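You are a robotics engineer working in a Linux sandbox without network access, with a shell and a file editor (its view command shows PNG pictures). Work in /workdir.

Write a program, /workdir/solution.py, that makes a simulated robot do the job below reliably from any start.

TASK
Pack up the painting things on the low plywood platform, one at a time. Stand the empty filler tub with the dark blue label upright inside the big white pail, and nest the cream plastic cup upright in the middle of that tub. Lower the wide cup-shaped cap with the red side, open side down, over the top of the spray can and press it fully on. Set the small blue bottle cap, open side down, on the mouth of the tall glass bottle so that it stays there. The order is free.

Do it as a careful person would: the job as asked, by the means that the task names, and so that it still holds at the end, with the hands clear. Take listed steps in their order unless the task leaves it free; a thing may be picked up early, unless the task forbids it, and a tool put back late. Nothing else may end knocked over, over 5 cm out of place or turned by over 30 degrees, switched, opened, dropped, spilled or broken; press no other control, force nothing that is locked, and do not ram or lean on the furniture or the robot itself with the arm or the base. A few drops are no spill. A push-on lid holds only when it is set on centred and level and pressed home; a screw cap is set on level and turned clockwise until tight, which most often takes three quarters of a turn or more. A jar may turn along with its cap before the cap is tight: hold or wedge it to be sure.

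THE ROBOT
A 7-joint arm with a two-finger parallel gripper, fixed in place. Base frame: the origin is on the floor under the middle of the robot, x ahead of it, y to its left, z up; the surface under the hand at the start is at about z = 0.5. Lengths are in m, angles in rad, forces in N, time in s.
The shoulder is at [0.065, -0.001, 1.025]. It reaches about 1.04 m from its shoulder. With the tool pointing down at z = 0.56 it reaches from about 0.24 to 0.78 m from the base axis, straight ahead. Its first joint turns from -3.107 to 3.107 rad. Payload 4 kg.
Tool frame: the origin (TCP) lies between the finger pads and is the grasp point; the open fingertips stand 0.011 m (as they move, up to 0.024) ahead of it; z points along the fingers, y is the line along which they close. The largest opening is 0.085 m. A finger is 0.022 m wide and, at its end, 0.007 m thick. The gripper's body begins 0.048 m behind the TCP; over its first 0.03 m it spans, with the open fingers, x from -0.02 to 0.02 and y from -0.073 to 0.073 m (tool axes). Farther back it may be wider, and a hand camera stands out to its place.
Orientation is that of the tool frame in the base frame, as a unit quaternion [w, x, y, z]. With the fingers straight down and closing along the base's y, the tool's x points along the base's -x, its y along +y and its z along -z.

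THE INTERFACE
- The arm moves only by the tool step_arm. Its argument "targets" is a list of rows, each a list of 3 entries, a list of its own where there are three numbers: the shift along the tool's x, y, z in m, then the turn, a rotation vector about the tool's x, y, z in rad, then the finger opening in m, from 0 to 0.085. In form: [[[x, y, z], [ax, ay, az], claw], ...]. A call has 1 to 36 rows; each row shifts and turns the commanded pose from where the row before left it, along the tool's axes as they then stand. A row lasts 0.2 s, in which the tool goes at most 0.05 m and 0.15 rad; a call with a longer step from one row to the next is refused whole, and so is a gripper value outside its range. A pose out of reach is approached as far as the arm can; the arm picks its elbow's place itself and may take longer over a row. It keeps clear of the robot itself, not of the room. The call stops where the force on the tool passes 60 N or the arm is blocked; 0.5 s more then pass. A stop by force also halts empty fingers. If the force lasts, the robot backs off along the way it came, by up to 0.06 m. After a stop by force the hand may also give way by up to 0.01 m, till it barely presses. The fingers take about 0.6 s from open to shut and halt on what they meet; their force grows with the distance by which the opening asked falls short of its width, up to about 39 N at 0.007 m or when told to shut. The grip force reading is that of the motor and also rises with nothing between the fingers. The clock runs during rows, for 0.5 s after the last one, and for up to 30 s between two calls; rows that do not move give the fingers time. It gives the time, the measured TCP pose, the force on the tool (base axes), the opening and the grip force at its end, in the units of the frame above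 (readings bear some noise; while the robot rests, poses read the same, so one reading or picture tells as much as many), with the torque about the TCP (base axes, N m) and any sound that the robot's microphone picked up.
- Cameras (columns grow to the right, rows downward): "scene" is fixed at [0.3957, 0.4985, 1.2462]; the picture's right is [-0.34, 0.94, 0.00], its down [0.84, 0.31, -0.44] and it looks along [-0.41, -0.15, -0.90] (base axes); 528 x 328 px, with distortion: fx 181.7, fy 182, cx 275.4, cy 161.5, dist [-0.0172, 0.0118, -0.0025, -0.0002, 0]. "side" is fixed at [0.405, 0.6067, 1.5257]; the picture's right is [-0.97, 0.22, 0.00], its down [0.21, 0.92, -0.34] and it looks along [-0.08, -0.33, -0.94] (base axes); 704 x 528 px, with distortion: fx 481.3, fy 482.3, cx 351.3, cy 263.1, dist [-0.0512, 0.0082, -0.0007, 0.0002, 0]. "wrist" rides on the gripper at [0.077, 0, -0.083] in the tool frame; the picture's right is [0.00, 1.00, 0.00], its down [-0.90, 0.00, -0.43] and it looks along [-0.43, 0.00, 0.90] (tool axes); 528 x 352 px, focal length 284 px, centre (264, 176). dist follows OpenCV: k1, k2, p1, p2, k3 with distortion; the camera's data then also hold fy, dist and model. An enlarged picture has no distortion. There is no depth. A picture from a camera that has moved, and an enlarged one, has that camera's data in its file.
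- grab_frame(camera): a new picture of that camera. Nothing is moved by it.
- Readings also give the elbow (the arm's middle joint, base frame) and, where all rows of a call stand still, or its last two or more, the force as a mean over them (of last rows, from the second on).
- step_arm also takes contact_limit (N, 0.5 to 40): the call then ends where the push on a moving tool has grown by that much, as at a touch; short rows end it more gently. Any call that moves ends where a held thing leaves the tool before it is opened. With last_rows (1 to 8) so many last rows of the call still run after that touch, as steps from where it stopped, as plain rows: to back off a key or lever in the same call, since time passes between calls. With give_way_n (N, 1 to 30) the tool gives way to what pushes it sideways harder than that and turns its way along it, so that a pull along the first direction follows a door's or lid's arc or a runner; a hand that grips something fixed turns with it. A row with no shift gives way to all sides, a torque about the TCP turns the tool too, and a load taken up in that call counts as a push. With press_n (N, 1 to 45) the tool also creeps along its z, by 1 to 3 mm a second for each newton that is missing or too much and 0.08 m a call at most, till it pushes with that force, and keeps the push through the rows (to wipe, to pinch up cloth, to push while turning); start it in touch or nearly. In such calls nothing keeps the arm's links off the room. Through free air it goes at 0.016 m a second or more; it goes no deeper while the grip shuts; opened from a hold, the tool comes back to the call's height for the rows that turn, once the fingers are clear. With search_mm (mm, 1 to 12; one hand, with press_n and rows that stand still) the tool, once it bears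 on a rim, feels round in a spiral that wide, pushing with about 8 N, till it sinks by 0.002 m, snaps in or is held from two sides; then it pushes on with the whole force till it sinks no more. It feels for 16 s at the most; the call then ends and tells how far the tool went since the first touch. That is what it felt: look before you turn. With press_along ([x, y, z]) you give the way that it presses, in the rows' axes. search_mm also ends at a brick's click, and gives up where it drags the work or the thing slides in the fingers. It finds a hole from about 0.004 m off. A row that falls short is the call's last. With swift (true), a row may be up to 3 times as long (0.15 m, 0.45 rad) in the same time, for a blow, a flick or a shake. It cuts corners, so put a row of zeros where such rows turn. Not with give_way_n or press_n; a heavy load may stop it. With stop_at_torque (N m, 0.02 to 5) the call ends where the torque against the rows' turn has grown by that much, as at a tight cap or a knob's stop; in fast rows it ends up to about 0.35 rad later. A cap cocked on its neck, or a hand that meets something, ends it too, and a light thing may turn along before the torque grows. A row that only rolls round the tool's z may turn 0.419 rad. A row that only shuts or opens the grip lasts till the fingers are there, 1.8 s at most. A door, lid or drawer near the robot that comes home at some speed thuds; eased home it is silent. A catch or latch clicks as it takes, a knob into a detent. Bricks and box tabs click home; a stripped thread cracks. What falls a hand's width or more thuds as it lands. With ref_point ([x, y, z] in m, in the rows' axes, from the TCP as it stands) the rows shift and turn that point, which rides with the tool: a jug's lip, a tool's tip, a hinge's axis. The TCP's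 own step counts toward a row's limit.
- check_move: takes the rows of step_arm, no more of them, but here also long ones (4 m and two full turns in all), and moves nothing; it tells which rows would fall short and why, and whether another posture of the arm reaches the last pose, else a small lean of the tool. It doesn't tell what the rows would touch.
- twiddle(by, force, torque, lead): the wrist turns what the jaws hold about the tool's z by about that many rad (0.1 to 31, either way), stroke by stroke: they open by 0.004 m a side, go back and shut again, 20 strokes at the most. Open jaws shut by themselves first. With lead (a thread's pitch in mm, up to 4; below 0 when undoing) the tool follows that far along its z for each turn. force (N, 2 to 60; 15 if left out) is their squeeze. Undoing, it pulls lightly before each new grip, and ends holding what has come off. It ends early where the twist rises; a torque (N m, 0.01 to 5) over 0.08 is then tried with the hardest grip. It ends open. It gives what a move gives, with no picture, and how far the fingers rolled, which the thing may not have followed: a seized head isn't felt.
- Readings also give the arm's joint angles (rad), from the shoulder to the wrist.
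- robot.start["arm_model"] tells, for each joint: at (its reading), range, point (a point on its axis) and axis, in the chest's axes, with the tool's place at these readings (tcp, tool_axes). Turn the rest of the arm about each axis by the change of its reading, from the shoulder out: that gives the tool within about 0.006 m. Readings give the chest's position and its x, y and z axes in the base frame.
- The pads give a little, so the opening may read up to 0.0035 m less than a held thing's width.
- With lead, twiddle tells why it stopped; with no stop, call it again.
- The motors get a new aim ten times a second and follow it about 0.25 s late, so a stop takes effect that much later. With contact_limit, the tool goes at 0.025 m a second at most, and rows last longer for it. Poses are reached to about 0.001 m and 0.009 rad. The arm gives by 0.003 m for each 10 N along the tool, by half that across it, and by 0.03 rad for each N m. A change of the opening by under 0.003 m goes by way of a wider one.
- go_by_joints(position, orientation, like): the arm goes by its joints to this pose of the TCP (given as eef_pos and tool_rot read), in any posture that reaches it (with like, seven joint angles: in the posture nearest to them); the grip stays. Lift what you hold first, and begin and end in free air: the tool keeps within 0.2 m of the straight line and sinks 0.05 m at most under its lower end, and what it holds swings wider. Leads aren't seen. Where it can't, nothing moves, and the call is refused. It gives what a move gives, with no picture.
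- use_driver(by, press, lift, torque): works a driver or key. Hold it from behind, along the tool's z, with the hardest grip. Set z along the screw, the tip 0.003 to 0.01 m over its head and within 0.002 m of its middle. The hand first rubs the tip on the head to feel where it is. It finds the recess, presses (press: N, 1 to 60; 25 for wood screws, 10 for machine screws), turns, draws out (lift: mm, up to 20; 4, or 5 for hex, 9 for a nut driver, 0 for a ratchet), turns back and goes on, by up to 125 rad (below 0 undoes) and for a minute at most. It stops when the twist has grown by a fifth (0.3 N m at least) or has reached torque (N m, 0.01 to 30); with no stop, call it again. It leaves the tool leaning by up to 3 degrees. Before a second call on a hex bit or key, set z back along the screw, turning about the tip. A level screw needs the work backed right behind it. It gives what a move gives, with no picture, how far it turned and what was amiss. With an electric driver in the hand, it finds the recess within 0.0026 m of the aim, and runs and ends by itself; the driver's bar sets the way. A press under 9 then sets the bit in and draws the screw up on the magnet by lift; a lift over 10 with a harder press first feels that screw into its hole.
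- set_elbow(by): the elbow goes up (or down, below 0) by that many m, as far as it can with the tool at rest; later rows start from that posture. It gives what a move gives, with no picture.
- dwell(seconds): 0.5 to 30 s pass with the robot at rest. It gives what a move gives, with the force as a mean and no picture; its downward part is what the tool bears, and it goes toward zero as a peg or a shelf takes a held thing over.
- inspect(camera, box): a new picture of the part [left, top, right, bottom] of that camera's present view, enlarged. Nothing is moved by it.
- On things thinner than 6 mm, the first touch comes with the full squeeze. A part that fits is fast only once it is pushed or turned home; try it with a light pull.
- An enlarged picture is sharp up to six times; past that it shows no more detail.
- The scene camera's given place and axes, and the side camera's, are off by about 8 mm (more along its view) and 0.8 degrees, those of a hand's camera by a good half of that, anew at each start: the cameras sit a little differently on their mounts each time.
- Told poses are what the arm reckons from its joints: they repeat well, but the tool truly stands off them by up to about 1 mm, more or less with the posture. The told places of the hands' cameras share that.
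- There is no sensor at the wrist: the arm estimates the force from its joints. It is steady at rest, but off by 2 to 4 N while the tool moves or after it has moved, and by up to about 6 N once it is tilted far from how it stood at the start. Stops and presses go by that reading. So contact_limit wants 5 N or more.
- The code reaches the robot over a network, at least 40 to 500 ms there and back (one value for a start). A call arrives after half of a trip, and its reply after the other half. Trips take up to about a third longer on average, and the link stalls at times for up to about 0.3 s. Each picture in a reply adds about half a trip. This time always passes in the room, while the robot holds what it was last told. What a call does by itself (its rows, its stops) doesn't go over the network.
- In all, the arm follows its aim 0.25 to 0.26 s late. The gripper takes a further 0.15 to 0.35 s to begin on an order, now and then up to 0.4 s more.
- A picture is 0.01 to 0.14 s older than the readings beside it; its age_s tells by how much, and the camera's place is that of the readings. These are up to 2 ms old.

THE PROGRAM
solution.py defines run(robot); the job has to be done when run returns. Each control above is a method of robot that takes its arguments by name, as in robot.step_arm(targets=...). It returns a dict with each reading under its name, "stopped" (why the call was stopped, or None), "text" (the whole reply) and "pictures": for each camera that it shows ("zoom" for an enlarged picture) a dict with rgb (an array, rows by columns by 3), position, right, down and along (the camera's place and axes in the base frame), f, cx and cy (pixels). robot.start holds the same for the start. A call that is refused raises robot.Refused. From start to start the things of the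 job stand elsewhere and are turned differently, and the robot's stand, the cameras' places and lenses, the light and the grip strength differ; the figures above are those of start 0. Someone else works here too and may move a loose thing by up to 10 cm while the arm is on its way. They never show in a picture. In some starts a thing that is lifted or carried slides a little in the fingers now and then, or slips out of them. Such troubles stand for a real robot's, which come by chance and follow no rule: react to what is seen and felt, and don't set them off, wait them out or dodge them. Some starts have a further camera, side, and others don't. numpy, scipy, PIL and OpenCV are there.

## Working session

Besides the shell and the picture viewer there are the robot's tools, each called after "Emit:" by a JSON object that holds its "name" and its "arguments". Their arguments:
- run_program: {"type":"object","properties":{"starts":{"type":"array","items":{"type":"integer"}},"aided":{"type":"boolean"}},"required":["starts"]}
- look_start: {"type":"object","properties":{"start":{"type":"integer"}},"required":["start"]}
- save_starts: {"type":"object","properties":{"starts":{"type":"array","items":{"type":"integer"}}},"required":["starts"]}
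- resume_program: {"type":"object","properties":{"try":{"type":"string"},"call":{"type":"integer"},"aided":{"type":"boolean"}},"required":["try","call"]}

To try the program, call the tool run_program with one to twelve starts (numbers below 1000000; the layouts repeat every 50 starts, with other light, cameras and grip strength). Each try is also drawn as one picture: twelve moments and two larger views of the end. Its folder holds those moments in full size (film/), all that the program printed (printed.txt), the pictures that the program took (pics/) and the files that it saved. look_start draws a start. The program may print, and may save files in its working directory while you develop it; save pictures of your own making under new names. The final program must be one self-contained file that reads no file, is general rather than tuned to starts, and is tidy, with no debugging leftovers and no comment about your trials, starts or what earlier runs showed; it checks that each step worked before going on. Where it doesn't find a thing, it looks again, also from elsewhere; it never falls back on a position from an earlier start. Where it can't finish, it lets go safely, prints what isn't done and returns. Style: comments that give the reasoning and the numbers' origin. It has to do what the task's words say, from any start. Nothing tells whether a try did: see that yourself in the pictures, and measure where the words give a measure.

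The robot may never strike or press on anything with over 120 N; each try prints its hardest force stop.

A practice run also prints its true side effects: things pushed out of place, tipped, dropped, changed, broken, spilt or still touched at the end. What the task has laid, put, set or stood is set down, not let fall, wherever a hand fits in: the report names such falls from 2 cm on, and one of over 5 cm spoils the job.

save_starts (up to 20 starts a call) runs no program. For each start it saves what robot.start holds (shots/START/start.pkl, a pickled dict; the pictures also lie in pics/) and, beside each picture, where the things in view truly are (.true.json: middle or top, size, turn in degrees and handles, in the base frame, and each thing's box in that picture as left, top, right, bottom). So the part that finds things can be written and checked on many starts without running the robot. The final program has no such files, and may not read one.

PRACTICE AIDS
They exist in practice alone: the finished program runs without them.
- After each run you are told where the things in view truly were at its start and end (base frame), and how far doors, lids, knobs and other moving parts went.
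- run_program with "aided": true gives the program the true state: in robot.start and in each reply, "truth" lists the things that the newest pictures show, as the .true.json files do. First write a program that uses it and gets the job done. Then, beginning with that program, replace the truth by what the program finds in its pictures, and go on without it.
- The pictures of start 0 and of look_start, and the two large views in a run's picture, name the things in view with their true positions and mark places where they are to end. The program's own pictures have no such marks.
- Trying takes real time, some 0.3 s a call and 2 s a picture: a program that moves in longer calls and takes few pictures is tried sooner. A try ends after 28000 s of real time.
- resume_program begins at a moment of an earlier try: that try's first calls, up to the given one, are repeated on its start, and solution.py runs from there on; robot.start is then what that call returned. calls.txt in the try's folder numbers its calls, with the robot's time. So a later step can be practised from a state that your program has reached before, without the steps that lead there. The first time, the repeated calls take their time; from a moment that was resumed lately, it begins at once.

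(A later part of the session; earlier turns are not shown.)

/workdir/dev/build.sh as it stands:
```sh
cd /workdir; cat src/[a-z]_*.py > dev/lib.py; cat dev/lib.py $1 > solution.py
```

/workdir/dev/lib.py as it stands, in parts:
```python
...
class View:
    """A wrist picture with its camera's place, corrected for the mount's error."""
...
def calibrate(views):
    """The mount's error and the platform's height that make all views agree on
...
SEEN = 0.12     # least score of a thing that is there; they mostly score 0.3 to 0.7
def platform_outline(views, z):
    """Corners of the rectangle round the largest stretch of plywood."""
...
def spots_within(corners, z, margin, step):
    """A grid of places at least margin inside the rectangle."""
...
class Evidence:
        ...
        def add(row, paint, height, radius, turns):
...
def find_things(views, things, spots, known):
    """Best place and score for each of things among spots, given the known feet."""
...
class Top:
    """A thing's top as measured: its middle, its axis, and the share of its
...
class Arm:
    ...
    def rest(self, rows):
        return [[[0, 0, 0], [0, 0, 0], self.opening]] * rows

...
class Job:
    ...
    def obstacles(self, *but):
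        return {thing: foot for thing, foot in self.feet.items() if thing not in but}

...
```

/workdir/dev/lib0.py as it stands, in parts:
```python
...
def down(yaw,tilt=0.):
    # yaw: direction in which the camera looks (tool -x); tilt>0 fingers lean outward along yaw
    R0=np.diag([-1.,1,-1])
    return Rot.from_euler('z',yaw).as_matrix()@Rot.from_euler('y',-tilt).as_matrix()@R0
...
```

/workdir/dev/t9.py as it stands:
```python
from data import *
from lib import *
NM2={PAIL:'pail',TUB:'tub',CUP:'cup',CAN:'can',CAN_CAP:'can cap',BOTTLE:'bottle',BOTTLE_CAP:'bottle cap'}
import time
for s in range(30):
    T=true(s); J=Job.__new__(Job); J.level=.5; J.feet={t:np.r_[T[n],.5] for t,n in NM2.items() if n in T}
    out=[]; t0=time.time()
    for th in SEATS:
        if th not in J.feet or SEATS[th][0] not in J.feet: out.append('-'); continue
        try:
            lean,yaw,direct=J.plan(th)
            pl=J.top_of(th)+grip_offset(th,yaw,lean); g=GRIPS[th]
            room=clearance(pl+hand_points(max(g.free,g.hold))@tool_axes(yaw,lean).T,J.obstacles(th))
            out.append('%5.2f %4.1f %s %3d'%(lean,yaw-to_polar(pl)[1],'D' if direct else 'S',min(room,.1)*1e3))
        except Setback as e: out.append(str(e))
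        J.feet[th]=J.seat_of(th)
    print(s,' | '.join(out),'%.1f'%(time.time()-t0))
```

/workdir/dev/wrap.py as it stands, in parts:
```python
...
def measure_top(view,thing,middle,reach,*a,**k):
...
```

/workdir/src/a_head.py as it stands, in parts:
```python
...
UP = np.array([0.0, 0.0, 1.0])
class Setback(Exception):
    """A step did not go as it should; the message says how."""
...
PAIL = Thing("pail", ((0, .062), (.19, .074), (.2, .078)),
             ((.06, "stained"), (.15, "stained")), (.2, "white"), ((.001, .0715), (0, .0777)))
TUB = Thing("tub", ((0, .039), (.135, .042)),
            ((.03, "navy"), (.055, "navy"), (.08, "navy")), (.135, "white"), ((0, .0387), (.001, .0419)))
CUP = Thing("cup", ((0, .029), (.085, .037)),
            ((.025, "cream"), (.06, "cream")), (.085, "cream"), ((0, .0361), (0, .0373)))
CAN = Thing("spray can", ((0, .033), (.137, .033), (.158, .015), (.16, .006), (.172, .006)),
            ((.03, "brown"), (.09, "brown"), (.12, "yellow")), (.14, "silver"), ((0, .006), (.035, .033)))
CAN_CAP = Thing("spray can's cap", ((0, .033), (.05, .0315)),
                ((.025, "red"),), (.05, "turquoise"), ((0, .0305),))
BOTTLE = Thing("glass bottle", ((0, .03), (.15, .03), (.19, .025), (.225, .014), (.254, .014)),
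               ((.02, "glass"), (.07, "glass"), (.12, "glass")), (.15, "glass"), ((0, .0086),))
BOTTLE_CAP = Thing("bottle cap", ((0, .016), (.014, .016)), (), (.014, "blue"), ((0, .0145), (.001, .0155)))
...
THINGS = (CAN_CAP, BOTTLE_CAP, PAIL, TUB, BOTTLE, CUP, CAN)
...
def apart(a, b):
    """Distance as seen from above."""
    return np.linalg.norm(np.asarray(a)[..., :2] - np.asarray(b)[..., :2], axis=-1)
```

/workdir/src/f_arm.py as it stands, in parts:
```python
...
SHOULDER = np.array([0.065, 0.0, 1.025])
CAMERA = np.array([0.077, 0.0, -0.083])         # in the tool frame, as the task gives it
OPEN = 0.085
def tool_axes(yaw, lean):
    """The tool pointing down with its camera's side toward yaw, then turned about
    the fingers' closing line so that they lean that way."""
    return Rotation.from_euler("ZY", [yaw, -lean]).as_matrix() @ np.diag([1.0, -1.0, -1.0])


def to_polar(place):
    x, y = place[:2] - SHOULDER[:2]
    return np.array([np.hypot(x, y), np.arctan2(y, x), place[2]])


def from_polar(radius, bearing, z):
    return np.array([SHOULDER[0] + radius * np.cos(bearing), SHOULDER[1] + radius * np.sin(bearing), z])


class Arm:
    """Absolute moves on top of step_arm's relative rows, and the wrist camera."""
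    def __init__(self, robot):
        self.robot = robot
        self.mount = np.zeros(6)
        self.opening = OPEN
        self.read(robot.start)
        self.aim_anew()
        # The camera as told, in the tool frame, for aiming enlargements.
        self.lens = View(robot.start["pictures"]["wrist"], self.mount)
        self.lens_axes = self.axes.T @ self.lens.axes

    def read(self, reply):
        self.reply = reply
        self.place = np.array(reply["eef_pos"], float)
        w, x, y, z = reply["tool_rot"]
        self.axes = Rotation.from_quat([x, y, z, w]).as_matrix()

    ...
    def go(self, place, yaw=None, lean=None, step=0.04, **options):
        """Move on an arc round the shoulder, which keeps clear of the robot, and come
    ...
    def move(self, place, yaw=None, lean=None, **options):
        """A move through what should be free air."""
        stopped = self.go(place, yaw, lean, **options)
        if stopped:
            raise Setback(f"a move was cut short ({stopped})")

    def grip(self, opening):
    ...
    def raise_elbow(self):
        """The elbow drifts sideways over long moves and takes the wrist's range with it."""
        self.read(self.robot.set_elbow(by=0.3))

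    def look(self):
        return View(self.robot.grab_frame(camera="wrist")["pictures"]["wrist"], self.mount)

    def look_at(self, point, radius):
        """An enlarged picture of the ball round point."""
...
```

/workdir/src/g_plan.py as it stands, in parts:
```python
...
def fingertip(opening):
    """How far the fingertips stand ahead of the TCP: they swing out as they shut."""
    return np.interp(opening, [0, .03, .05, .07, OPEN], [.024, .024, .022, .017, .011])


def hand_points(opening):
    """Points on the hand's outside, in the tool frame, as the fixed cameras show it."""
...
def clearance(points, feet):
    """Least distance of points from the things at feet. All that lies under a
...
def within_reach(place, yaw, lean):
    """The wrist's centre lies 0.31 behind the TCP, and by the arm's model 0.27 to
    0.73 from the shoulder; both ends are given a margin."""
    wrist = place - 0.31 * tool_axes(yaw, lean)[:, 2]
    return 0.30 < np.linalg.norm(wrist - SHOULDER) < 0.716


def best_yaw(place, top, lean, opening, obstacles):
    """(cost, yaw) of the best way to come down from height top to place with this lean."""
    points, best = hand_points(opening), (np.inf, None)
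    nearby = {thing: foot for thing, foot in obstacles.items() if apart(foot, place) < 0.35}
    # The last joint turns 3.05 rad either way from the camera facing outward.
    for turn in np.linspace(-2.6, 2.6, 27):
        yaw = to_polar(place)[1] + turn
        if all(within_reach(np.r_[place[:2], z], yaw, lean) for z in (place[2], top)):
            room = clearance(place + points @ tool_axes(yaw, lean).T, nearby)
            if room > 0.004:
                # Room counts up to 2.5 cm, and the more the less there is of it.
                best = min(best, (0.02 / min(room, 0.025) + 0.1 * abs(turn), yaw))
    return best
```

```bash
cd /workdir && python3 - <<'E'
p='src/a_head.py'; s=open(p).read()
s=s.replace("((0, .0086),)","((.022, .0094), (.085, .027))").replace("((0, .0305),)","((0, .0314),)")
open(p,'w').write(s)
p='src/f_arm.py'; s=open(p).read()
s=s.replace('''    def look(self):''','''    def camera_offset(self, yaw, lean):
        """From the TCP to the calibrated camera."""
        return tool_axes(yaw, lean) @ (CAMERA + self.lens_axes @ self.mount[:3])

    def look(self):''')
open(p,'w').write(s)
E
cat > src/h_job.py <<'E'

# ------------------------------------------------------------------- the job

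@dataclass(frozen=True)
class Grip:
    free: float     # the opening that leaves the thing free
    hold: float     # the opening asked to hold it; 0 is the full squeeze
    bite: float     # how far the fingertips reach past its top


# The tub is as wide as the open hand, and no finger fits between cup and tub, so
# both are held from inside: the fingers' backs, 0.013 out from the pads, are spread
# a few mm past the wall. The cup is held near its rim, to reach far into the tub.
GRIPS = {
    TUB: Grip(0.03, 0.057, 0.021),
    CUP: Grip(0.03, 0.047, 0.012),
    CAN_CAP: Grip(OPEN, 0.0, 0.026),
    BOTTLE_CAP: Grip(0.046, 0.0, 0.0115),
}

# What each thing goes on or in, and how high its foot then is over that one's foot.
SEATS = {
    TUB: (PAIL, 0.004),
    CUP: (TUB, 0.0055),
    BOTTLE_CAP: (BOTTLE, 0.242),
    CAN_CAP: (CAN, 0.144),
}


def grip_offset(thing, yaw, lean, shift=0.0):
    """From the middle of the thing's top to the TCP that holds it; shift moves the
    pads sideways along it, toward yaw."""
    grip = GRIPS[thing]
    pads = fingertip(grip.hold or 2 * thing.width) - grip.bite / 2
    # A leaning finger, 0.022 wide, dips one corner.
    return ((0.011 * abs(np.sin(lean)) - grip.bite / 2) * UP
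            - pads * tool_axes(yaw, lean)[:, 2] + shift * tool_axes(yaw, 0)[:, 0])


class Job:
    def __init__(self, robot):
        self.arm = Arm(robot)
        self.level = 0.5            # the platform's top
        self.corners = None
        self.feet = {}              # where things stand
        self.placed = set()
        self.held = None            # the thing in the hand ...
        self.hold = None            # ... and its Top, in the tool frame

    # ---- looking

    def sweep(self):
        """Pictures from above, over the whole quarter ahead and to the left."""
        bearings = [0.0, 0.47, 0.93, 1.4]
        if to_polar(self.arm.place)[1] > 0.7:
            bearings.reverse()
        self.rise()
        self.arm.opening = OPEN
        views = []
        for bearing in bearings:
            # Leaning by 0.4 makes the tilted camera look about straight down.
            self.arm.move(from_polar(0.45, bearing, 1.12), bearing, 0.4)
            views.append(self.arm.look())
        return views

    def prepare(self):
        arm = self.arm
        views = self.sweep()
        arm.raise_elbow()
        self.corners = platform_outline(views, self.level)
        bearing = to_polar(np.r_[self.corners.mean(0), 0])[1]
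        # Turning the camera about the upright shows its shift; leaning it, its height.
        for radius, z, turn, lean in ((.53, .92, 0, .8), (.58, .86, -1.5, 0), (.62, .86, 0, 0),
                                      (.58, .86, 1.5, 0), (.52, .86, 2.6, 0)):
            arm.move(from_polar(radius, bearing, z), bearing + turn, lean)
            views.append(arm.look())
        arm.mount, self.level, matches = calibrate(views)
        if matches < 40:
            raise Setback("too few specks on the plywood to calibrate the camera")
        self.corners = platform_outline(views, self.level)
        self.locate(views)

    def locate(self, views):
        loose = [thing for thing in THINGS if thing not in self.placed]
        spots = spots_within(self.corners, self.level, 0.005, 0.005)
        found = find_things(views, loose, spots, {})
        for thing, (foot, quality, *_) in found.items():
            if quality > SEEN:
                self.feet[thing] = foot
            else:
                self.feet.pop(thing, None)

    def top_of(self, thing):
        if thing not in self.feet:
            raise Setback(f"the {thing.name} is not to be seen")
        return self.feet[thing] + thing.height * UP

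    def measure(self, thing, reach):
        """Measure a standing thing from where the camera is."""
        middle = self.top_of(thing)
        view = self.arm.look_at(middle, thing.rings[-1][1] + reach + 0.004)
        top = measure_top(view, thing, middle, reach)
        if top.share < 0.35:
            raise Setback(f"the {thing.name} is not where it was")
        self.feet[thing] = top.middle - thing.height * UP
        return top.middle

    def sight(self, thing, yaw=None, lean=0.0):
        """Measure a standing thing from straight above, first from afar."""
        top = self.top_of(thing)
        yaw = to_polar(top)[1] if yaw is None else yaw
        offset = self.arm.camera_offset(yaw, lean)
        if thing in (PAIL, TUB, CUP):       # too wide for the picture's edge, where down is
            offset *= 0.5
        self.hover(top - offset, yaw, lean, above=0.11 if thing is BOTTLE else 0)
        top = self.measure(thing, 0.015)
        if thing in (BOTTLE, CAN):
            self.hover(top - offset, yaw, lean)
            self.measure(thing, 0.002)

    def measure_held(self):
        """Measure the held thing; its Top in the base frame."""
        arm, thing = self.arm, self.held
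        middle, axis = arm.place + arm.axes @ self.hold.middle, arm.axes @ self.hold.axis
        view = arm.look_at(middle, thing.rings[-1][1] + 0.012)
        top = measure_top(view, thing, middle, 0.008, 0.008, axis)
        if top.share < 0.35:
            raise Setback(f"the {thing.name} is not in the hand as it should be")
        # Tub and cup are 2 mm out of round, which blurs the fit: only more is a slide.
        if thing in (TUB, CUP) and np.linalg.norm(top.middle - middle) < 0.004:
            top.middle = middle
        self.hold = Top((top.middle - arm.place) @ arm.axes, top.axis @ arm.axes, top.share)
        return top

    # ---- getting about

    def travel_height(self, thing=None):
        """Of the TCP, with the fingers and what they hold 3 cm over the bottle."""
        hanging = thing.height + 0.012 if thing else 0.0
        return self.level + BOTTLE.height + 0.03 + max(hanging, 0.03)

    def rise(self):
        top = self.travel_height(self.held)
        if self.arm.place[2] < top - 0.005:
            self.arm.move(np.r_[self.arm.place[:2], top])

    def hover(self, place, yaw, lean, above=0.0):
        self.rise()
        self.arm.move(np.r_[place[:2], self.travel_height(self.held) + above], yaw, lean)

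    def approach(self, thing, foot, lean, shift=0.0, ignore=()):
        """(cost, yaw) for the hand at the thing when it stands at foot."""
        grip = GRIPS[thing]
        others = {other: at for other, at in self.feet.items() if other not in (thing, *ignore)}
        return best_yaw(foot + thing.height * UP, lambda yaw: grip_offset(thing, yaw, lean, shift),
                        lean, max(grip.free, grip.hold), self.travel_height(thing), others)

    def seat_of(self, thing):
        base, height = SEATS[thing]
        return self.top_of(base) + (height - base.height) * UP

    def seating(self, thing, lean):
        return self.approach(thing, self.seat_of(thing), lean, ignore=(PAIL, TUB) if thing in (TUB, CUP)
                             else (SEATS[thing][0],))

    def plan(self, thing):
        """(yaw, lean, shift) to pick it, and whether it can then go straight to its seat."""
        foot = self.top_of(thing) - thing.height * UP
        shifts = (0.0, -0.005, 0.005) if thing is BOTTLE_CAP else (0.0,)
        options = sorted((3 * abs(lean) + 150 * abs(shift), lean, shift)
                         for lean in np.arange(-9, 15) * 0.05 for shift in shifts)
        least, best = np.inf, None
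        for cost, lean, shift in options:
            if cost >= least:
                break
            squeeze, yaw = self.approach(thing, foot, lean, shift)
            # It keeps its lean in the hand. Only an upright hand fits into the pail,
            # and the camera sees straight down past a cap from 0 to 0.3 only.
            fits = lean == 0 or (0 < lean < 0.31 and thing in (CAN_CAP, BOTTLE_CAP))
            seating = self.seating(thing, lean)[0] if fits and yaw is not None else np.inf
            # Setting it down on the way, to take it anew, is rated as a tight squeeze.
            cost += squeeze + min(seating, 1.5)
            if cost < least:
                least, best = cost, (yaw, lean, shift, seating < 3)
        if best is None:
            raise Setback(f"there is no room for the hand at the {thing.name}")
        return best

    # ---- handling

    def pick(self, thing, yaw, lean, shift):
        arm, grip = self.arm, GRIPS[thing]
        offset = grip_offset(thing, yaw, lean, shift)
        self.hover(self.top_of(thing) + offset, yaw, max(lean, 0))
        arm.raise_elbow()
        arm.grip(grip.free)
        top = self.measure(thing, 0.015)
        self.hover(top + offset, yaw, lean)
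        above = (grip.bite + 0.02) * UP
        arm.move(top + offset + above, contact_limit=12)
        top = self.measure(thing, 0.005)
        arm.move(top + offset + 0.6 * above)
        arm.move(top + offset, contact_limit=10)
        arm.grip(grip.hold)
        # The fingers centre it between them.
        self.held, self.hold = thing, Top((top - arm.place) @ arm.axes * [1, 0, 1], UP @ arm.axes, 1.0)
        self.measure_held()
        arm.move(arm.place + 0.03 * UP, step=0.01)
        self.measure_held()
        del self.feet[thing]

    def let_go(self, foot):
        thing = self.held
        self.arm.grip(GRIPS[thing].free)
        self.held, self.feet[thing] = None, foot
        self.arm.move(self.arm.place + 0.04 * UP, step=0.01)

    def carry_top_to(self, middle, **options):
        """Move so that the middle of the held thing's top comes to middle."""
        return self.arm.go(middle - self.arm.axes @ self.hold.middle, **options)

    def held_top(self):
        return self.arm.place + self.arm.axes @ self.hold.middle

    def set_aside(self):
        """Stand the held thing on a free spot within easy reach."""
        arm, thing = self.arm, self.held
        spots = spots_within(self.corners, self.level, 0.07, 0.02)
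        room = np.min([apart(spots, foot) - other.width for other, foot in self.feet.items()], 0)
        merit = (np.minimum(room, 0.12) - 0.05 * apart(spots, arm.place)
                 - np.maximum(abs(apart(spots, SHOULDER) - 0.55) - 0.12, 0))
        for foot in spots[np.argsort(-merit)[:30]]:
            yaw = self.approach(thing, foot, arm.lean)[1]
            if yaw is not None:
                break
        else:
            raise Setback(f"there is no free spot for the {thing.name}")
        self.hover(foot - tool_axes(yaw, arm.lean) @ self.hold.middle, yaw, arm.lean)
        self.measure_held()
        top = foot + thing.height * UP
        self.carry_top_to(top + 0.015 * UP, contact_limit=10)
        self.measure_held()
        self.carry_top_to(top, contact_limit=8)
        self.let_go(foot)

    def fetch(self, thing):
        for _ in range(2):
            # The sweep's 5 mm are too rough where the hand passes close to a tall thing.
            for other in (BOTTLE, CAN):
                if apart(self.top_of(other), self.top_of(thing)) < 0.12:
                    self.sight(other)
            yaw, lean, shift, direct = self.plan(thing)
            self.pick(thing, yaw, lean, shift)
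            if direct:
                return
            self.set_aside()
        raise Setback(f"the {thing.name} cannot be held so that it fits its place")

    def line_up(self, gap):
        """Bring the held thing in line with its seat, its foot gap over the top of that."""
        thing = self.held
        aim = self.top_of(SEATS[thing][0]) + (gap + thing.height) * UP
        for _ in range(4):
            self.carry_top_to(aim)
            if apart(self.measure_held().middle, aim) < (0.0003 if thing is BOTTLE_CAP else 0.0006):
                break

    def seat(self):
        arm, thing = self.arm, self.held
        base, lean = SEATS[thing][0], arm.lean
        yaw = self.seating(thing, lean)[1]
        self.sight(base, yaw, lean)
        self.hover(self.top_of(base) - arm.axes @ self.hold.middle, yaw, lean)
        self.measure_held()
        self.line_up(0.005)
        foot = self.seat_of(thing)
        top = foot + thing.height * UP
        if thing is TUB:
            stopped = self.carry_top_to(top, contact_limit=10)
        elif thing is CUP:
            stopped = self.carry_top_to(self.top_of(TUB) - 0.029 * UP, contact_limit=10)
        elif thing is CAN_CAP:
            stopped = self.carry_top_to(top - 0.01 * UP, contact_limit=22, step=0.003)
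        else:
            stopped = self.carry_top_to(top - 0.004 * UP, contact_limit=6, step=0.002)
        print("seat", thing.name, bool(stopped), ((self.held_top() - top) * 1e3).round(1), arm.reply["wrist_force"])
        if thing is not CUP:
            print("    measured", ((self.measure_held().middle - top) * 1e3).round(1))
        self.let_go(foot)
        self.placed.add(thing)
        self.sight(thing, yaw, lean)

    def recover(self):
        if self.held:
            try:
                self.measure_held()
            except Setback:
                self.arm.grip(GRIPS[self.held].free)
                self.held = None
            else:
                self.set_aside()
        self.locate(self.sweep())

    def run(self):
        self.prepare()
        for thing in SEATS:
            for _ in range(4):
                try:
                    self.fetch(thing)
                    self.seat()
                    break
                except Setback as trouble:
                    print(f"{thing.name}: {trouble}")
                    if thing in self.placed:
                        break
                    self.recover()
        self.rise()


def run(robot):
    Job(robot).run()
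E
python3 - <<'E'
p='/workdir/src/g_plan.py'; s=open(p).read()
a=s.index("def best_yaw")
s=s[:a]+'''def best_yaw(target, offset, lean, opening, start_z, obstacles):
    """(cost, yaw) of the best way for the TCP to come down from start_z to
    target + offset(yaw); (inf, None) if there is none."""
    points, best = hand_points(opening), (np.inf, None)
    nearby = {thing: foot for thing, foot in obstacles.items() if apart(foot, target) < 0.35}
    # The last joint turns 3.05 rad either way from the camera facing outward.
    for turn in sorted(np.linspace(-2.6, 2.6, 27), key=abs):
        yaw, cost = to_polar(target)[1] + turn, 0.1 * abs(turn)
        if cost >= best[0]:
            break
        place = target + offset(yaw)
        if all(within_reach(np.r_[place[:2], z], yaw, lean) for z in (place[2], start_z)):
            room = clearance(place + points @ tool_axes(yaw, lean).T, nearby)
            if room > 0.002:
                # Room counts up to 2.5 cm, and the more the less there is of it.
                best = min(best, (cost + 0.02 / min(room, 0.025) - 0.8, yaw))
    return best

'''
open(p,'w').write(s)
p='/workdir/dev/t9.py'; s=open(p).read()
s=s.replace("lean,yaw,direct=J.plan(th)","yaw,lean,sh,direct=J.plan(th)").replace("grip_offset(th,yaw,lean)","grip_offset(th,yaw,lean,sh)").replace("J.obstacles(th)","{k:v for k,v in J.feet.items() if k is not th}").replace("'%5.2f %4.1f %s %3d'%(lean,","'%2d %5.2f %4.1f %s %3d'%(sh*1e3,lean,")
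open(p,'w').write(s)
E
sh dev/build.sh dev/wrap.py; python3 dev/t9.py | cut -d'|' -f3-
```

```text
  0  0.00 -1.6 D  20 | - 0.4
  0  0.00  0.0 D  78 |  0  0.00 -0.2 D  32 0.1
  0  0.65 -0.4 S  19 |  0  0.00  0.0 D  47 3.6
  0  0.00 -0.8 D  16 |  0  0.00  0.0 D  24 0.6
  0  0.30  1.2 D  11 |  0  0.00  0.0 D  76 2.3
  0  0.00  0.0 D  40 |  0  0.00  0.0 D  95 0.1
  0  0.00  0.0 D  33 |  0  0.00  0.0 D  74 0.6
  0  0.00 -1.2 D  18 | - 0.2
  0  0.00 -0.8 D  26 |  0  0.00  0.0 D  98 0.1
  0  0.00  1.2 D  10 |  0  0.00  0.0 D  74 1.3
  0  0.00 -0.8 D  25 |  0  0.05  0.0 D  81 0.3
  0  0.00  0.0 D  28 |  0  0.15  0.0 D  82 0.1
  0  0.10 -2.2 D   6 |  0  0.00  0.0 D  56 2.9
  0  0.00 -2.4 D  11 |  0  0.10  0.0 D 100 1.0
  0  0.30 -2.6 D  14 | - 1.4
  0  0.00  0.0 D  36 | - 0.0
  0  0.05  0.0 D  66 | - 0.1
  0  0.00  1.0 D  23 | - 0.1
  0  0.00  0.6 D  22 | - 0.4
  0  0.30 -1.8 D   9 | - 1.9
  0  0.30 -2.2 D  11 | - 2.5
  0  0.05 -2.0 D   9 | - 2.6
  0  0.05  0.4 D  11 | - 1.4
  0  0.00  0.0 D  74 | - 0.1
  0  0.00  0.0 D  61 | - 0.1
  0  0.00 -1.0 D  20 | - 0.1
  0  0.00 -1.6 D  16 |  0  0.00  0.0 D  35 0.2
  0  0.25  2.4 D   8 | - 3.4
  0  0.25  0.8 D  11 | - 3.2
  0  0.00 -1.2 D  13 | - 0.4
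```

Emit:
{"name": "run_program", "arguments": {"starts": [5], "aided": true}}

```text
start 5: the program ran to its end; ended at 365 s after 187 calls; force stops 0; side effects: none; picture: runs/017_start5/film.png
truly, at the start (base frame, m): screw cap middle [0.561, 0.188, 0.507], turned -45.0 degrees; glass bottle middle [0.408, 0.275, 0.627], turned 51.0 degrees; spray paint can middle [0.58, 0.329, 0.586], turned 85.0 degrees; empty filler tub middle [0.662, 0.22, 0.567], turned 171.0 degrees; white pot top [0.197, 0.415, 0.504], turned 154.0 degrees; plastic cup middle [0.675, 0.003, 0.542], turned -179.0 degrees
truly, at the end (base frame, m): screw cap middle [0.408, 0.275, 0.751], turned -39.0 degrees; glass bottle middle [0.408, 0.275, 0.627], turned 51.0 degrees; spray paint can middle [0.581, 0.329, 0.586], turned 85.0 degrees; empty filler tub middle [0.197, 0.416, 0.571], turned -132.0 degrees; white pot top [0.197, 0.415, 0.504], turned 154.0 degrees; plastic cup middle [0.197, 0.415, 0.552], turned -107.0 degrees
0.4  0.1  0.4] tilt 0
  #27 bottle cap* d[ 0.1  0.  -0.4] tilt 0.2 sh 0.98 true err [0.  0.6 0.7] tilt 0
  #28 bottle cap* d[ 0.1 -0.1  0.1] tilt 0.2 sh 0.99 true err [-0.6  0.4  0.3] tilt 0
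  #29 bottle cap* d[-0.3 -0.1 -0.2] tilt 0.2 sh 0.98 true err [-0.3  0.2  0.1] tilt 0
  call 117 step_arm stopped: stopped in row 6: the force on the tool changed by as much as was asked; the commanded pose now lies on the row's line, as far along as the tool got [] [0.4082, 0.2751, 0.7805] [1.2, -1.1, 1.1] 0.0315
seat bottle cap True [ 0.2  0.1 11.4] [1.2, -1.1, 1.1]
  #30 bottle cap* d[0.5 0.2 0.2] tilt 0.2 sh 0.99 true err [ 0.3 -0.6 -0. ] tilt 0
    measured [ 0.7  0.3 11.6]
> let_go [0.408 0.275 0.742] call 118
  #31 bottle cap d[0.  0.3 0. ] tilt 0.0 sh 1.00 true err [-0.3  0.4 -1.6] tilt 1
> pick spray can's cap 0.905 0.0 0.0 call 122
  #32 spray can's cap d[0.5 2.4 0. ] tilt 0.0 sh 0.94 true err [-0.1  0.2  0.4] tilt 0
  #33 spray can's cap d[-0.  -0.1  0. ] tilt 0.0 sh 0.92 true err [-0.1  0.   0.4] tilt 0
  #34 spray can's cap* d[-0.4 -0.3 -0.5] tilt 0.8 sh 0.99 true err [-0.5 -0.7 -0.1] tilt 0
  #35 spray can's cap* d[ 0.1  0.2 -0.4] tilt 0.6 sh 0.98 true err [-0.9 -0.7  0.3] tilt 0
> seat call 135
  #36 spray can d[ 1.8 -1.8  0. ] tilt 0.0 sh 0.83 true err [0.2 0.1 0.4] tilt 0
  #37 spray can d[-0.  -0.1  0. ] tilt 0.0 sh 0.97 true err [0.1 0.1 0.4] tilt 0
  #38 spray can's cap* d[-0.2 -0.3  0. ] tilt 0.8 sh 0.98 true err [-1.4 -0.3 -0.2] tilt 0
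  #39 spray can's cap* d[-0.   0.4 -0.3] tilt 0.8 sh 0.97 true err [-1.5 -0.7 -0.3] tilt 0
  #40 spray can's cap* d[-0.2 -0.2 -0.1] tilt 0.7 sh 0.97 true err [-1.  -0.7 -0.2] tilt 0
  #41 spray can's cap* d[-0.   0.4  0.2] tilt 0.8 sh 0.96 true err [-0.8 -0.2 -0.1] tilt 0
  #42 spray can's cap* d[ 0.1 -0.2 -0. ] tilt 0.8 sh 0.98 true err [-1.5  0.  -0.3] tilt 0
  call 151 step_arm stopped: None ['heard: snap'] [0.5829, 0.3307, 0.6878] [-2.8, -1.6, 12.8] 0.0651
seat spray can's cap True [ 2.   1.6 -0.1] [-2.8, -1.6, 12.8]
  #43 spray can's cap* d[ 0.6 -0.   0.2] tilt 1.6 sh 0.96 true err [-0.8 -0.8 -0.6] tilt 1
    measured [2.6 1.5 0.1]
> let_go [0.58  0.329 0.644] call 152
spray can's cap: a move was cut short (the arm fell short)
> sweep call 154
spray can's cap: the spray can's cap is not to be seen
> sweep call 163
spray can's cap: the spray can's cap is not to be seen
> sweep call 171
spray can's cap: the spray can's cap is not to be seen
> sweep call 179
mount [-8.7  0.2 -7.4] [ 0.28 -0.22  0.14] level 0.5004
```

```bash
cd /workdir && python3 - <<'E'
p='src/f_arm.py'; s=open(p).read()
s=s.replace('''        self.lens = View(robot.start["pictures"]["wrist"], self.mount)''','''        self.lens = self.look()''')
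open(p,'w').write(s)
E
sed -n 112,119p runs/017_start5/calls.txt | cut -c1-200; grep -n "bottle" runs/017_start5/printed.txt | head -8 | cut -c1-120
cat > dev/e9.py <<'E'
def run(robot):
    a=Arm(robot); a.opening=0.; print(list(robot.start.keys()))
    p0=a.place.copy(); a.move(p0); print(p0,a.place)
    ex,ey=a.axes[:,0],a.axes[:,1]
    for dx,dy in ((0,0),(.6,0),(-.6,0),(0,.6),(0,-.6),(1.2,0),(-1.2,0),(0,1.2),(0,-1.2),(0,0)):
        p=p0+(dx*ex+dy*ey)*1e-3
        a.go(p);a.go(p)
        a.go(p-.003*UP); q=a.place.copy()
        st=a.go(p-.020*UP,contact_limit=5,step=.001)
        T={t['name']:t for t in robot.grab_frame(camera='wrist')['truth']}; c=T['screw cap']
        print(dx,dy,'pre',((q-p0)@a.axes*1e3).round(1),'end',((a.place-p0)@a.axes*1e3).round(1),bool(st),a.reply['wrist_force'],c['centre'],c['tilt'],T.get('glass bottle',{}).get('centre'))
        a.go(np.r_[a.place[:2],p0[2]])
E
sh dev/build.sh dev/e9.py
```

```text
112 242.3 s inspect
113 244.1 s step_arm
114 244.3 s inspect
115 246.1 s step_arm
116 246.3 s inspect
117 248.5 s step_arm
118 248.7 s inspect
119 250.9 s step_arm
35:> pick bottle cap 0.359 0.0 0.0 call 92
36:  #21 bottle cap d[0.6 2.4 0. ] tilt 0.0 sh 1.00 true err [0.3 0.3 0.4] tilt 0
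37:  #22 bottle cap d[-0.3  0.1  0. ] tilt 0.0 sh 1.00 true err [-0.1  0.4  0.4] tilt 0
38:  #23 bottle cap* d[-0.   0.4 -0.1] tilt 0.5 sh 0.99 true err [-0.1 -0.4  0.3] tilt 0
39:  #24 bottle cap* d[-0.1  0.   0.3] tilt 0.6 sh 0.99 true err [-0.4 -0.4  0.7] tilt 0
41:  #25 glass bottle d[ 2.5 -2.6  0. ] tilt 0.0 sh 1.00 true err [-0.4  0.2  0.4] tilt 0
42:  #26 glass bottle d[ 0.  -0.1  0. ] tilt 0.0 sh 1.00 true err [-0.4  0.1  0.4] tilt 0
43:  #27 bottle cap* d[ 0.1  0.  -0.4] tilt 0.2 sh 0.98 true err [0.  0.6 0.7] tilt 0
```

Emit:
{"name": "resume_program", "arguments": {"try": "017_start5", "call": 115, "aided": true}}

```text
start 5: the program ran to its end; ended at 333 s after 62 calls; force stops 0; side effects: pet/cap is still touched; picture: runs/018_start5/film.png
truly, at the start (base frame, m): screw cap middle [0.561, 0.188, 0.507], turned -45.0 degrees; glass bottle middle [0.408, 0.275, 0.627], turned 51.0 degrees; spray paint can middle [0.58, 0.329, 0.586], turned 85.0 degrees; empty filler tub middle [0.662, 0.22, 0.567], turned 171.0 degrees; white pot top [0.197, 0.415, 0.504], turned 154.0 degrees; plastic cup middle [0.675, 0.003, 0.542], turned -179.0 degrees
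truly, at the end (base frame, m): screw cap middle [0.408, 0.275, 0.766], turned -38.0 degrees; glass bottle middle [0.408, 0.275, 0.627], turned 51.0 degrees; spray paint can middle [0.58, 0.329, 0.586], turned 85.0 degrees; empty filler tub middle [0.197, 0.416, 0.571], turned -132.0 degrees; white pot top [0.197, 0.415, 0.504], turned 154.0 degrees; plastic cup middle [0.197, 0.415, 0.552], turned -107.0 degrees; spray can cap middle [0.434, 0.471, 0.525], turned -45.0 degrees; white pail middle [0.197, 0.415, 0.6], turned 154.0 degrees
['stopped', 'text', 'time_s', 'eef_pos', 'tool_rot', 'wrist_force', 'mean force', 'wrist_torque', 'width', 'grasp_force', 'joint angles', 'elbow', "joints allow a turn about the tool's z of", 'chest position', 'chest axes', 'truth', 'pictures', 'arm_model']
[0.408  0.2749 0.7857] [0.408  0.2749 0.7858]
0 0 pre [-0.1 -0.1  3.1] end [ 0.6 -0.1  5.1] True [0.5, 0.2, -0.8] [0.409, 0.276, 0.761] 0 [0.408, 0.275, 0.627]
0.6 0 pre [0.6 0.9 2.5] end [0.9 0.6 5.3] True [-0.1, 1.2, -1.5] [0.409, 0.275, 0.761] 0 [0.408, 0.275, 0.627]
-0.6 0 pre [-1.4  0.5  2.9] end [-0.8 -0.1  5.5] True [1.3, 0.0, -2.4] [0.408, 0.275, 0.76] 0 [0.408, 0.275, 0.627]
0 0.6 pre [-0.   0.6  3.4] end [0.2 0.3 5.2] True [-0.7, -2.3, -1.1] [0.409, 0.275, 0.761] 0 [0.408, 0.275, 0.627]
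0 -0.6 pre [ 0.3 -0.9  2.6] end [ 0.1 -1.4  5.4] True [2.1, 0.2, -0.7] [0.408, 0.276, 0.761] 0 [0.408, 0.275, 0.627]
1.2 0 pre [0.8 0.1 2.9] end [ 1.2 -0.   5.1] True [0.5, -0.5, -1.7] [0.409, 0.276, 0.761] 0 [0.408, 0.275, 0.627]
-1.2 0 pre [-1.1  0.3  2.2] end [-0.8  0.3  5.7] True [1.1, 1.1, -2.1] [0.408, 0.274, 0.76] 0 [0.408, 0.275, 0.627]
0 1.2 pre [-0.2  1.7  2.6] end [0.3 1.8 5.2] True [1.0, 0.6, -0.2] [0.41, 0.274, 0.761] 0 [0.408, 0.275, 0.627]
0 -1.2 pre [ 0.2 -1.2  3.4] end [ 0.4 -1.   5.1] True [0.3, 0.8, 1.1] [0.408, 0.276, 0.761] 0 [0.408, 0.275, 0.627]
0 0 pre [ 0.  -0.   2.4] end [ 0.6 -0.1  5.3] True [0.5, 0.1, -0.6] [0.408, 0.276, 0.761] 0 [0.408, 0.275, 0.627]
```

```bash
cd /workdir && cat > dev/e9.py <<'E'
def run(robot):
    a=Arm(robot); a.opening=0.
    p0=a.place.copy(); a.move(p0)
    ex,ey=a.axes[:,0],a.axes[:,1]
    def tell(s):
        T={t['name']:t for t in robot.grab_frame(camera='wrist')['truth']}; c=T['screw cap']
        print(s,((a.place-p0)@a.axes*1e3).round(1),a.reply['wrist_force'],a.reply['width'],c['centre'],c['tilt'],c['yaw'],T.get('glass bottle',{}).get('centre'),[l for l in a.reply['text'].splitlines() if 'heard' in l])
    a.go(p0-.004*UP); tell('pre')
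    for k in range(7):
        a.read(robot.step_arm(targets=[[[0,0,.001],[0,0,0],0]]+a.rest(3))); tell('down')
    for k in range(4):
        a.read(robot.step_arm(targets=[[[0,0,0],[0,0,.1],0]]+a.rest(3))); tell('turn')
E
sh dev/build.sh dev/e9.py
```

```text
(no output)
```

Emit:
{"name": "resume_program", "arguments": {"try": "017_start5", "call": 115, "aided": true}}

```text
start 5: the program ran to its end; ended at 270 s after 26 calls; force stops 0; side effects: pet/cap is still touched; picture: runs/019_start5/film.png
truly, at the start (base frame, m): screw cap middle [0.561, 0.188, 0.507], turned -45.0 degrees; glass bottle middle [0.408, 0.275, 0.627], turned 51.0 degrees; spray paint can middle [0.58, 0.329, 0.586], turned 85.0 degrees; empty filler tub middle [0.662, 0.22, 0.567], turned 171.0 degrees; white pot top [0.197, 0.415, 0.504], turned 154.0 degrees; plastic cup middle [0.675, 0.003, 0.542], turned -179.0 degrees
truly, at the end (base frame, m): screw cap middle [0.408, 0.275, 0.755], turned -61.0 degrees; glass bottle middle [0.408, 0.275, 0.627], turned 51.0 degrees; spray paint can middle [0.58, 0.329, 0.586], turned 85.0 degrees; empty filler tub middle [0.197, 0.416, 0.571], turned -132.0 degrees; white pot top [0.197, 0.415, 0.504], turned 154.0 degrees; plastic cup middle [0.197, 0.415, 0.552], turned -107.0 degrees; spray can cap middle [0.434, 0.471, 0.525], turned -45.0 degrees; white pail middle [0.197, 0.415, 0.6], turned 154.0 degrees
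pre [0.  0.3 3.9] [1.7, -0.4, -0.1] 0.0315 [0.408, 0.275, 0.762] 0 -39.0 [0.408, 0.275, 0.627] []
down [-0.1 -0.1  4.9] [1.6, -1.0, 0.0] 0.0315 [0.408, 0.275, 0.761] 0 -39.0 [0.408, 0.275, 0.627] []
down [ 0.1 -0.1  5.2] [1.4, -0.7, 0.8] 0.0315 [0.408, 0.275, 0.761] 0 -39.0 [0.408, 0.275, 0.627] []
down [ 0.2 -0.1  5.2] [1.2, -0.7, 4.3] 0.0315 [0.408, 0.275, 0.761] 0 -39.0 [0.408, 0.275, 0.627] []
down [ 0.4 -0.2  5.2] [1.0, -1.5, 6.6] 0.0315 [0.409, 0.276, 0.761] 0 -39.0 [0.408, 0.275, 0.627] []
down [ 0.6 -0.2  5.3] [0.6, -1.7, 9.2] 0.0315 [0.409, 0.276, 0.761] 0 -39.0 [0.408, 0.275, 0.627] []
down [0.6 0.1 5.2] [0.6, -1.0, 8.9] 0.0315 [0.409, 0.276, 0.761] 0 -39.0 [0.408, 0.275, 0.627] []
down [0.6 0.3 5.3] [0.3, -0.2, 10.7] 0.0315 [0.409, 0.276, 0.76] 1 -39.0 [0.408, 0.275, 0.627] []
turn [-0.2  0.1 11. ] [1.3, 0.6, -2.2] 0.0315 [0.408, 0.275, 0.755] 4 -44.0 [0.408, 0.275, 0.627] []
turn [ 0.1 -0.2 10.9] [-0.1, -0.2, -2.7] 0.0315 [0.408, 0.275, 0.755] 4 -49.0 [0.408, 0.275, 0.627] []
turn [ 0.1 -0.3 11. ] [2.6, 0.9, -2.9] 0.0315 [0.408, 0.275, 0.755] 4 -55.0 [0.408, 0.275, 0.627] []
turn [ 0.2 -0.1 10.9] [2.2, 0.4, 0.1] 0.0315 [0.408, 0.275, 0.755] 4 -61.0 [0.408, 0.275, 0.627] []
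```

```bash
cd /workdir && cat > dev/e9.py <<'E'
def run(robot):
    a=Arm(robot); a.opening=0.
    p0=a.place.copy(); a.move(p0); yaw=a.yaw
    ex,ey=a.axes[:,0].copy(),a.axes[:,1].copy(); R0=a.axes.copy()
    def tell(s):
        T={t['name']:t for t in robot.grab_frame(camera='wrist')['truth']}; c=T['screw cap']
        print(s,((a.place-p0)@R0*1e3).round(1),a.reply['wrist_force'][2],c['centre'],c['tilt'],c['yaw'],T.get('glass bottle',{}).get('centre'))
    for dx,dy in ((0,0),(.8,0),(-.8,0),(0,.8),(0,-.8),(1.6,0),(-1.6,0),(0,1.6),(0,-1.6)):
        p=p0+(dx*ex+dy*ey)*1e-3
        a.go(p,yaw);a.go(p-.003*UP);a.go(p-.003*UP); q=((a.place-p0)@R0*1e3).round(1)
        a.go(p-.0068*UP,step=.001)
        for t in (.12,.24,.36,.48):
            a.read(robot.step_arm(targets=[[[0,0,0],[0,0,.06],0]]*2+a.rest(2))); a.aim=a.aim@Rotation.from_rotvec([0,0,.12]).as_matrix(); a.yaw-=.12
            if a.place[2]<p0[2]-.0062: break
        st=a.go(np.r_[a.place[:2],p0[2]-.02],contact_limit=5,step=.001)
        tell('%s pre %s turn %s'%((dx,dy),q,t))
        a.go(np.r_[a.place[:2],p0[2]])
E
sh dev/build.sh dev/e9.py
```

```text
(no output)
```

Emit:
{"name": "resume_program", "arguments": {"try": "017_start5", "call": 115, "aided": true}}

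```text
start 5: the program ran to its end; ended at 367 s after 80 calls; force stops 0; side effects: pet/cap is still touched; picture: runs/020_start5/film.png
truly, at the start (base frame, m): screw cap middle [0.561, 0.188, 0.507], turned -45.0 degrees; glass bottle middle [0.408, 0.275, 0.627], turned 51.0 degrees; spray paint can middle [0.58, 0.329, 0.586], turned 85.0 degrees; empty filler tub middle [0.662, 0.22, 0.567], turned 171.0 degrees; white pot top [0.197, 0.415, 0.504], turned 154.0 degrees; plastic cup middle [0.675, 0.003, 0.542], turned -179.0 degrees
truly, at the end (base frame, m): screw cap middle [0.408, 0.276, 0.768], turned -43.0 degrees; glass bottle middle [0.406, 0.274, 0.627], turned 50.0 degrees; spray paint can middle [0.58, 0.329, 0.586], turned 85.0 degrees; empty filler tub middle [0.197, 0.416, 0.571], turned -132.0 degrees; white pot top [0.197, 0.415, 0.504], turned 154.0 degrees; plastic cup middle [0.197, 0.415, 0.552], turned -107.0 degrees; spray can cap middle [0.434, 0.471, 0.525], turned -45.0 degrees; white pail middle [0.197, 0.415, 0.6], turned 154.0 degrees
(0, 0) pre [-0.   0.   2.9] turn 0.48 [ 0.9 -0.   5.1] -0.8 [0.409, 0.276, 0.761] 0 -66.0 [0.408, 0.275, 0.627]
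(0.8, 0) pre [ 0.6 -0.4  2.4] turn 0.12 [ 0.8 -0.1 15.2] -0.9 [0.409, 0.276, 0.751] 0 -45.0 [0.408, 0.276, 0.627]
(-0.8, 0) pre [-1.1  0.6  3.1] turn 0.48 [0.5 0.  5.2] -1.6 [0.408, 0.275, 0.761] 1 -66.0 [0.406, 0.274, 0.627]
(0, 0.8) pre [0.2 0.8 3.2] turn 0.12 [0.1 0.6 7.1] -0.6 [0.409, 0.275, 0.761] 0 -44.0 [0.406, 0.274, 0.627]
(0, -0.8) pre [ 0.3 -1.5  3.2] turn 0.12 [-0.  -0.8  6.9] -0.4 [0.408, 0.276, 0.761] 0 -44.0 [0.406, 0.274, 0.627]
(1.6, 0) pre [2.3 0.6 3.3] turn 0.12 [ 1.8 -0.7  7.1] -0.2 [0.409, 0.277, 0.761] 0 -44.0 [0.406, 0.274, 0.627]
(-1.6, 0) pre [-2.1 -0.5  3.3] turn 0.12 [-1.   0.4  7.1] -1.0 [0.408, 0.274, 0.761] 0 -44.0 [0.406, 0.274, 0.627]
(0, 1.6) pre [-0.9  1.3  3.2] turn 0.12 [0.7 1.6 7.2] 0.7 [0.41, 0.274, 0.761] 0 -44.0 [0.406, 0.274, 0.627]
(0, -1.6) pre [-0.4 -2.1  2.6] turn 0.12 [ 0.9 -1.6  7. ] 0.3 [0.408, 0.277, 0.761] 0 -43.0 [0.406, 0.274, 0.627]
```

```bash
cd /workdir && python3 - <<'E'
p='src/f_arm.py'; s=open(p).read()
s=s.replace('''        stopped = self.go(place, yaw, lean, **options)
        if stopped:''','''        stopped = self.go(place, yaw, lean, **options)
        if stopped and not self.reply["stopped"]:       # a push before it leaves the aim off
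            stopped = self.go(place, yaw, lean, **options)
        if stopped:''')
open(p,'w').write(s)
E
cat > dev/e10.py <<'E'
import pickle
def run(robot):
    J=Job(robot); J.prepare(); a=J.arm; out=[]
    for _ in range(3):
        try: J.fetch(BOTTLE_CAP); break
        except Setback as e: print(e); J.recover()
    lean=a.lean; yaw=J.seating(BOTTLE_CAP,lean)[1]
    rng=np.random.default_rng(1); R=tool_axes(yaw,0)
    pts=[np.r_[x,y,0]*1e-3 for x in (-1.2,-.6,0,.6,1.2) for y in (-1.2,-.6,0,.6,1.2) if x*x+y*y<2.5]*2; rng.shuffle(pts)
    for k,d in enumerate(pts):
        if k%7==0:
            J.sight(BOTTLE,yaw,lean); J.hover(J.top_of(BOTTLE)-a.axes@J.hold.middle,yaw,lean); J.measure_held(); J.line_up(.004)
            T={t['name']:t for t in robot.grab_frame(camera='wrist')['truth']}
            print('bottle',(J.top_of(BOTTLE)*1e3).round(1),'hold',(J.hold.middle*1e3).round(1))
        aim=J.top_of(BOTTLE)+R@d+(.014+.0012)*UP
        J.carry_top_to(aim); J.carry_top_to(aim); pre=J.held_top()
        a.go(a.place-.0035*UP,step=.001); end=J.held_top(); sank=end[2]<J.top_of(BOTTLE)[2]+.014-.0015
        out.append((*((pre-J.top_of(BOTTLE))@R*1e3),*((end-J.top_of(BOTTLE))@R*1e3),a.reply['wrist_force'][2],sank))
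        a.go(a.place+.004*UP,step=.001)
    pickle.dump((out,yaw,T['glass bottle']['yaw'],T['screw cap']['yaw']),open('log.pkl','wb'))
E
sh dev/build.sh dev/e10.py
```

```text
(no output)
```

Emit:
{"name": "run_program", "arguments": {"starts": [5,1,8,11], "aided": true}}

```text
start 5: the program ran to its end; ended at 481 s after 277 calls; force stops 0; side effects: pet/cap is still touched; picture: runs/021_start5/film.png
truly, at the start (base frame, m): screw cap middle [0.561, 0.188, 0.507], turned -45.0 degrees; glass bottle middle [0.408, 0.275, 0.627], turned 51.0 degrees; spray paint can middle [0.58, 0.329, 0.586], turned 85.0 degrees; empty filler tub middle [0.662, 0.22, 0.567], turned 171.0 degrees; white pot top [0.197, 0.415, 0.504], turned 154.0 degrees; plastic cup middle [0.675, 0.003, 0.542], turned -179.0 degrees
truly, at the end (base frame, m): screw cap middle [0.409, 0.275, 0.763], turned 24.0 degrees; glass bottle middle [0.408, 0.276, 0.627], turned 51.0 degrees; spray paint can middle [0.58, 0.329, 0.586], turned 85.0 degrees; empty filler tub middle [0.747, 0.208, 0.567], turned 171.0 degrees; white pot top [0.197, 0.415, 0.504], turned 154.0 degrees; plastic cup middle [0.675, 0.003, 0.542], turned -179.0 degrees; spray can cap middle [0.434, 0.471, 0.525], turned -45.0 degrees; white pail middle [0.197, 0.415, 0.6], turned 154.0 degrees
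bottle [407.8 275.3 754.3] hold [ 0.6 -0.1 12.6]
bottle [407.8 275.3 754.3] hold [ 0.7 -0.3 12.4]
bottle [408.  275.2 754.3] hold [ 0.6 -0.1 12.5]
bottle [407.9 275.5 754.3] hold [ 0.8 -0.2 12.4]
bottle [408.  275.5 754.3] hold [ 0.7 -0.1 12.5]
bottle [407.8 275.3 754.3] hold [ 0.7 -0.2 10.1]

start 1: the program ran to its end; ended at 484 s after 293 calls; force stops 0; side effects: pet/cap is still touched; picture: runs/021_start1/film.png
truly, at the start (base frame, m): screw cap middle [0.579, 0.24, 0.507], turned -45.0 degrees; glass bottle middle [0.597, 0.458, 0.627], turned -179.0 degrees; spray paint can middle [0.414, 0.27, 0.586], turned -30.0 degrees; empty filler tub middle [0.681, 0.049, 0.567], turned -44.0 degrees; white pot top [0.281, 0.536, 0.504], turned 133.0 degrees; plastic cup middle [0.682, 0.335, 0.542], turned -113.0 degrees
truly, at the end (base frame, m): screw cap middle [0.6, 0.46, 0.764], turned -5.0 degrees; glass bottle middle [0.597, 0.458, 0.627], turned -179.0 degrees; spray paint can middle [0.414, 0.27, 0.586], turned -30.0 degrees; empty filler tub middle [0.681, 0.049, 0.567], turned -44.0 degrees; white pot top [0.281, 0.536, 0.504], turned 133.0 degrees; plastic cup middle [0.682, 0.335, 0.542], turned -113.0 degrees; spray can cap middle [0.452, 0.523, 0.525], turned -45.0 degrees; white pail middle [0.281, 0.536, 0.6], turned 133.0 degrees; chalk block middle [0.908, 0.552, 0.506], turned 5.0 degrees
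bottle [596.1 458.9 754.1] hold [-2.2 -0.5 14.1]
bottle [596.1 458.7 754.1] hold [ 0.2 -0.3 12.5]
bottle [596.1 459.1 754.1] hold [-5.2 -0.1 17.5]
bottle [596.2 458.9 754.1] hold [ 0.1 -0.3 12.6]
bottle [596.2 458.9 754.1] hold [-2.3 -0.6 14.2]
bottle [596.2 459.1 754.1] hold [-2.6 -0.3 11.4]

start 8: the program ran to its end; ended at 561 s after 295 calls; force stops 0; side effects: pet/cap is still touched; picture: runs/021_start8/film.png
truly, at the start (base frame, m): screw cap middle [0.617, 0.133, 0.507], turned -45.0 degrees; glass bottle middle [0.601, 0.245, 0.627], turned -71.0 degrees; spray paint can middle [0.465, 0.103, 0.586], turned -136.0 degrees; empty filler tub middle [0.801, -0.021, 0.567], turned -110.0 degrees; white pot top [0.226, 0.425, 0.504], turned 56.0 degrees; plastic cup middle [0.669, -0.044, 0.542], turned -53.0 degrees; white pail middle [0.226, 0.425, 0.6], turned 56.0 degrees
truly, at the end (base frame, m): screw cap middle [0.606, 0.246, 0.769], turned 11.0 degrees; glass bottle middle [0.601, 0.245, 0.627], turned -70.0 degrees; spray paint can middle [0.465, 0.103, 0.586], turned -136.0 degrees; empty filler tub middle [0.801, -0.021, 0.567], turned -110.0 degrees; white pot top [0.226, 0.425, 0.504], turned 56.0 degrees; plastic cup middle [0.669, -0.044, 0.542], turned -53.0 degrees; spray can cap middle [0.489, 0.416, 0.525], turned -45.0 degrees; chalk block middle [0.837, 0.481, 0.506], turned 5.0 degrees
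bottle [600.5 243.6 755.3] hold [-6.1  0.6 19.5]
bottle [600.5 243.4 755.3] hold [-0.7  1.1 13.9]
bottle [600.6 243.6 755.3] hold [-6.1  0.8 19.7]
bottle [600.5 243.7 755.3] hold [-0.7  0.7 14.2]
bottle [600.5 243.7 755.3] hold [-5.9  0.5 19.5]
bottle [600.6 243.6 755.3] hold [-5.8  0.5 19.4]

start 11: the program ran to its end; ended at 449 s after 285 calls; force stops 0; side effects: pet/cap is still touched; picture: runs/021_start11/film.png
truly, at the start (base frame, m): screw cap middle [0.636, 0.297, 0.507], turned -45.0 degrees; glass bottle middle [0.548, 0.393, 0.627], turned -27.0 degrees; spray paint can middle [0.471, 0.258, 0.586], turned 174.0 degrees; empty filler tub middle [0.656, 0.061, 0.567], turned 102.0 degrees; white pot top [0.322, 0.383, 0.504], turned -67.0 degrees; plastic cup middle [0.705, 0.257, 0.542], turned -35.0 degrees; white pail middle [0.322, 0.383, 0.6], turned -67.0 degrees
truly, at the end (base frame, m): screw cap middle [0.549, 0.392, 0.764], turned 14.0 degrees; glass bottle middle [0.548, 0.393, 0.627], turned -27.0 degrees; spray paint can middle [0.471, 0.258, 0.586], turned 174.0 degrees; empty filler tub middle [0.656, 0.061, 0.567], turned 102.0 degrees; white pot top [0.322, 0.383, 0.504], turned -67.0 degrees; plastic cup middle [0.705, 0.257, 0.542], turned -35.0 degrees; white pail middle [0.322, 0.383, 0.6], turned -67.0 degrees; spray can cap middle [0.508, 0.579, 0.525], turned -45.0 degrees; chalk block middle [0.872, 0.517, 0.506], turned 5.0 degrees
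bottle [547.2 392.5 755. ] hold [-0.5 -0.3 14.5]
bottle [547.  392.7 755. ] hold [-0.7 -0.1 14.8]
bottle [547.  392.7 755. ] hold [-0.4 -0.6 14.7]
bottle [547.1 392.8 755. ] hold [-0.6 -0.6 14.7]
bottle [547.2 392.7 755. ] hold [-0.6 -0.3 14.5]
bottle [547.2 392.6 755. ] hold [-0.7 -0.4 14.7]
```

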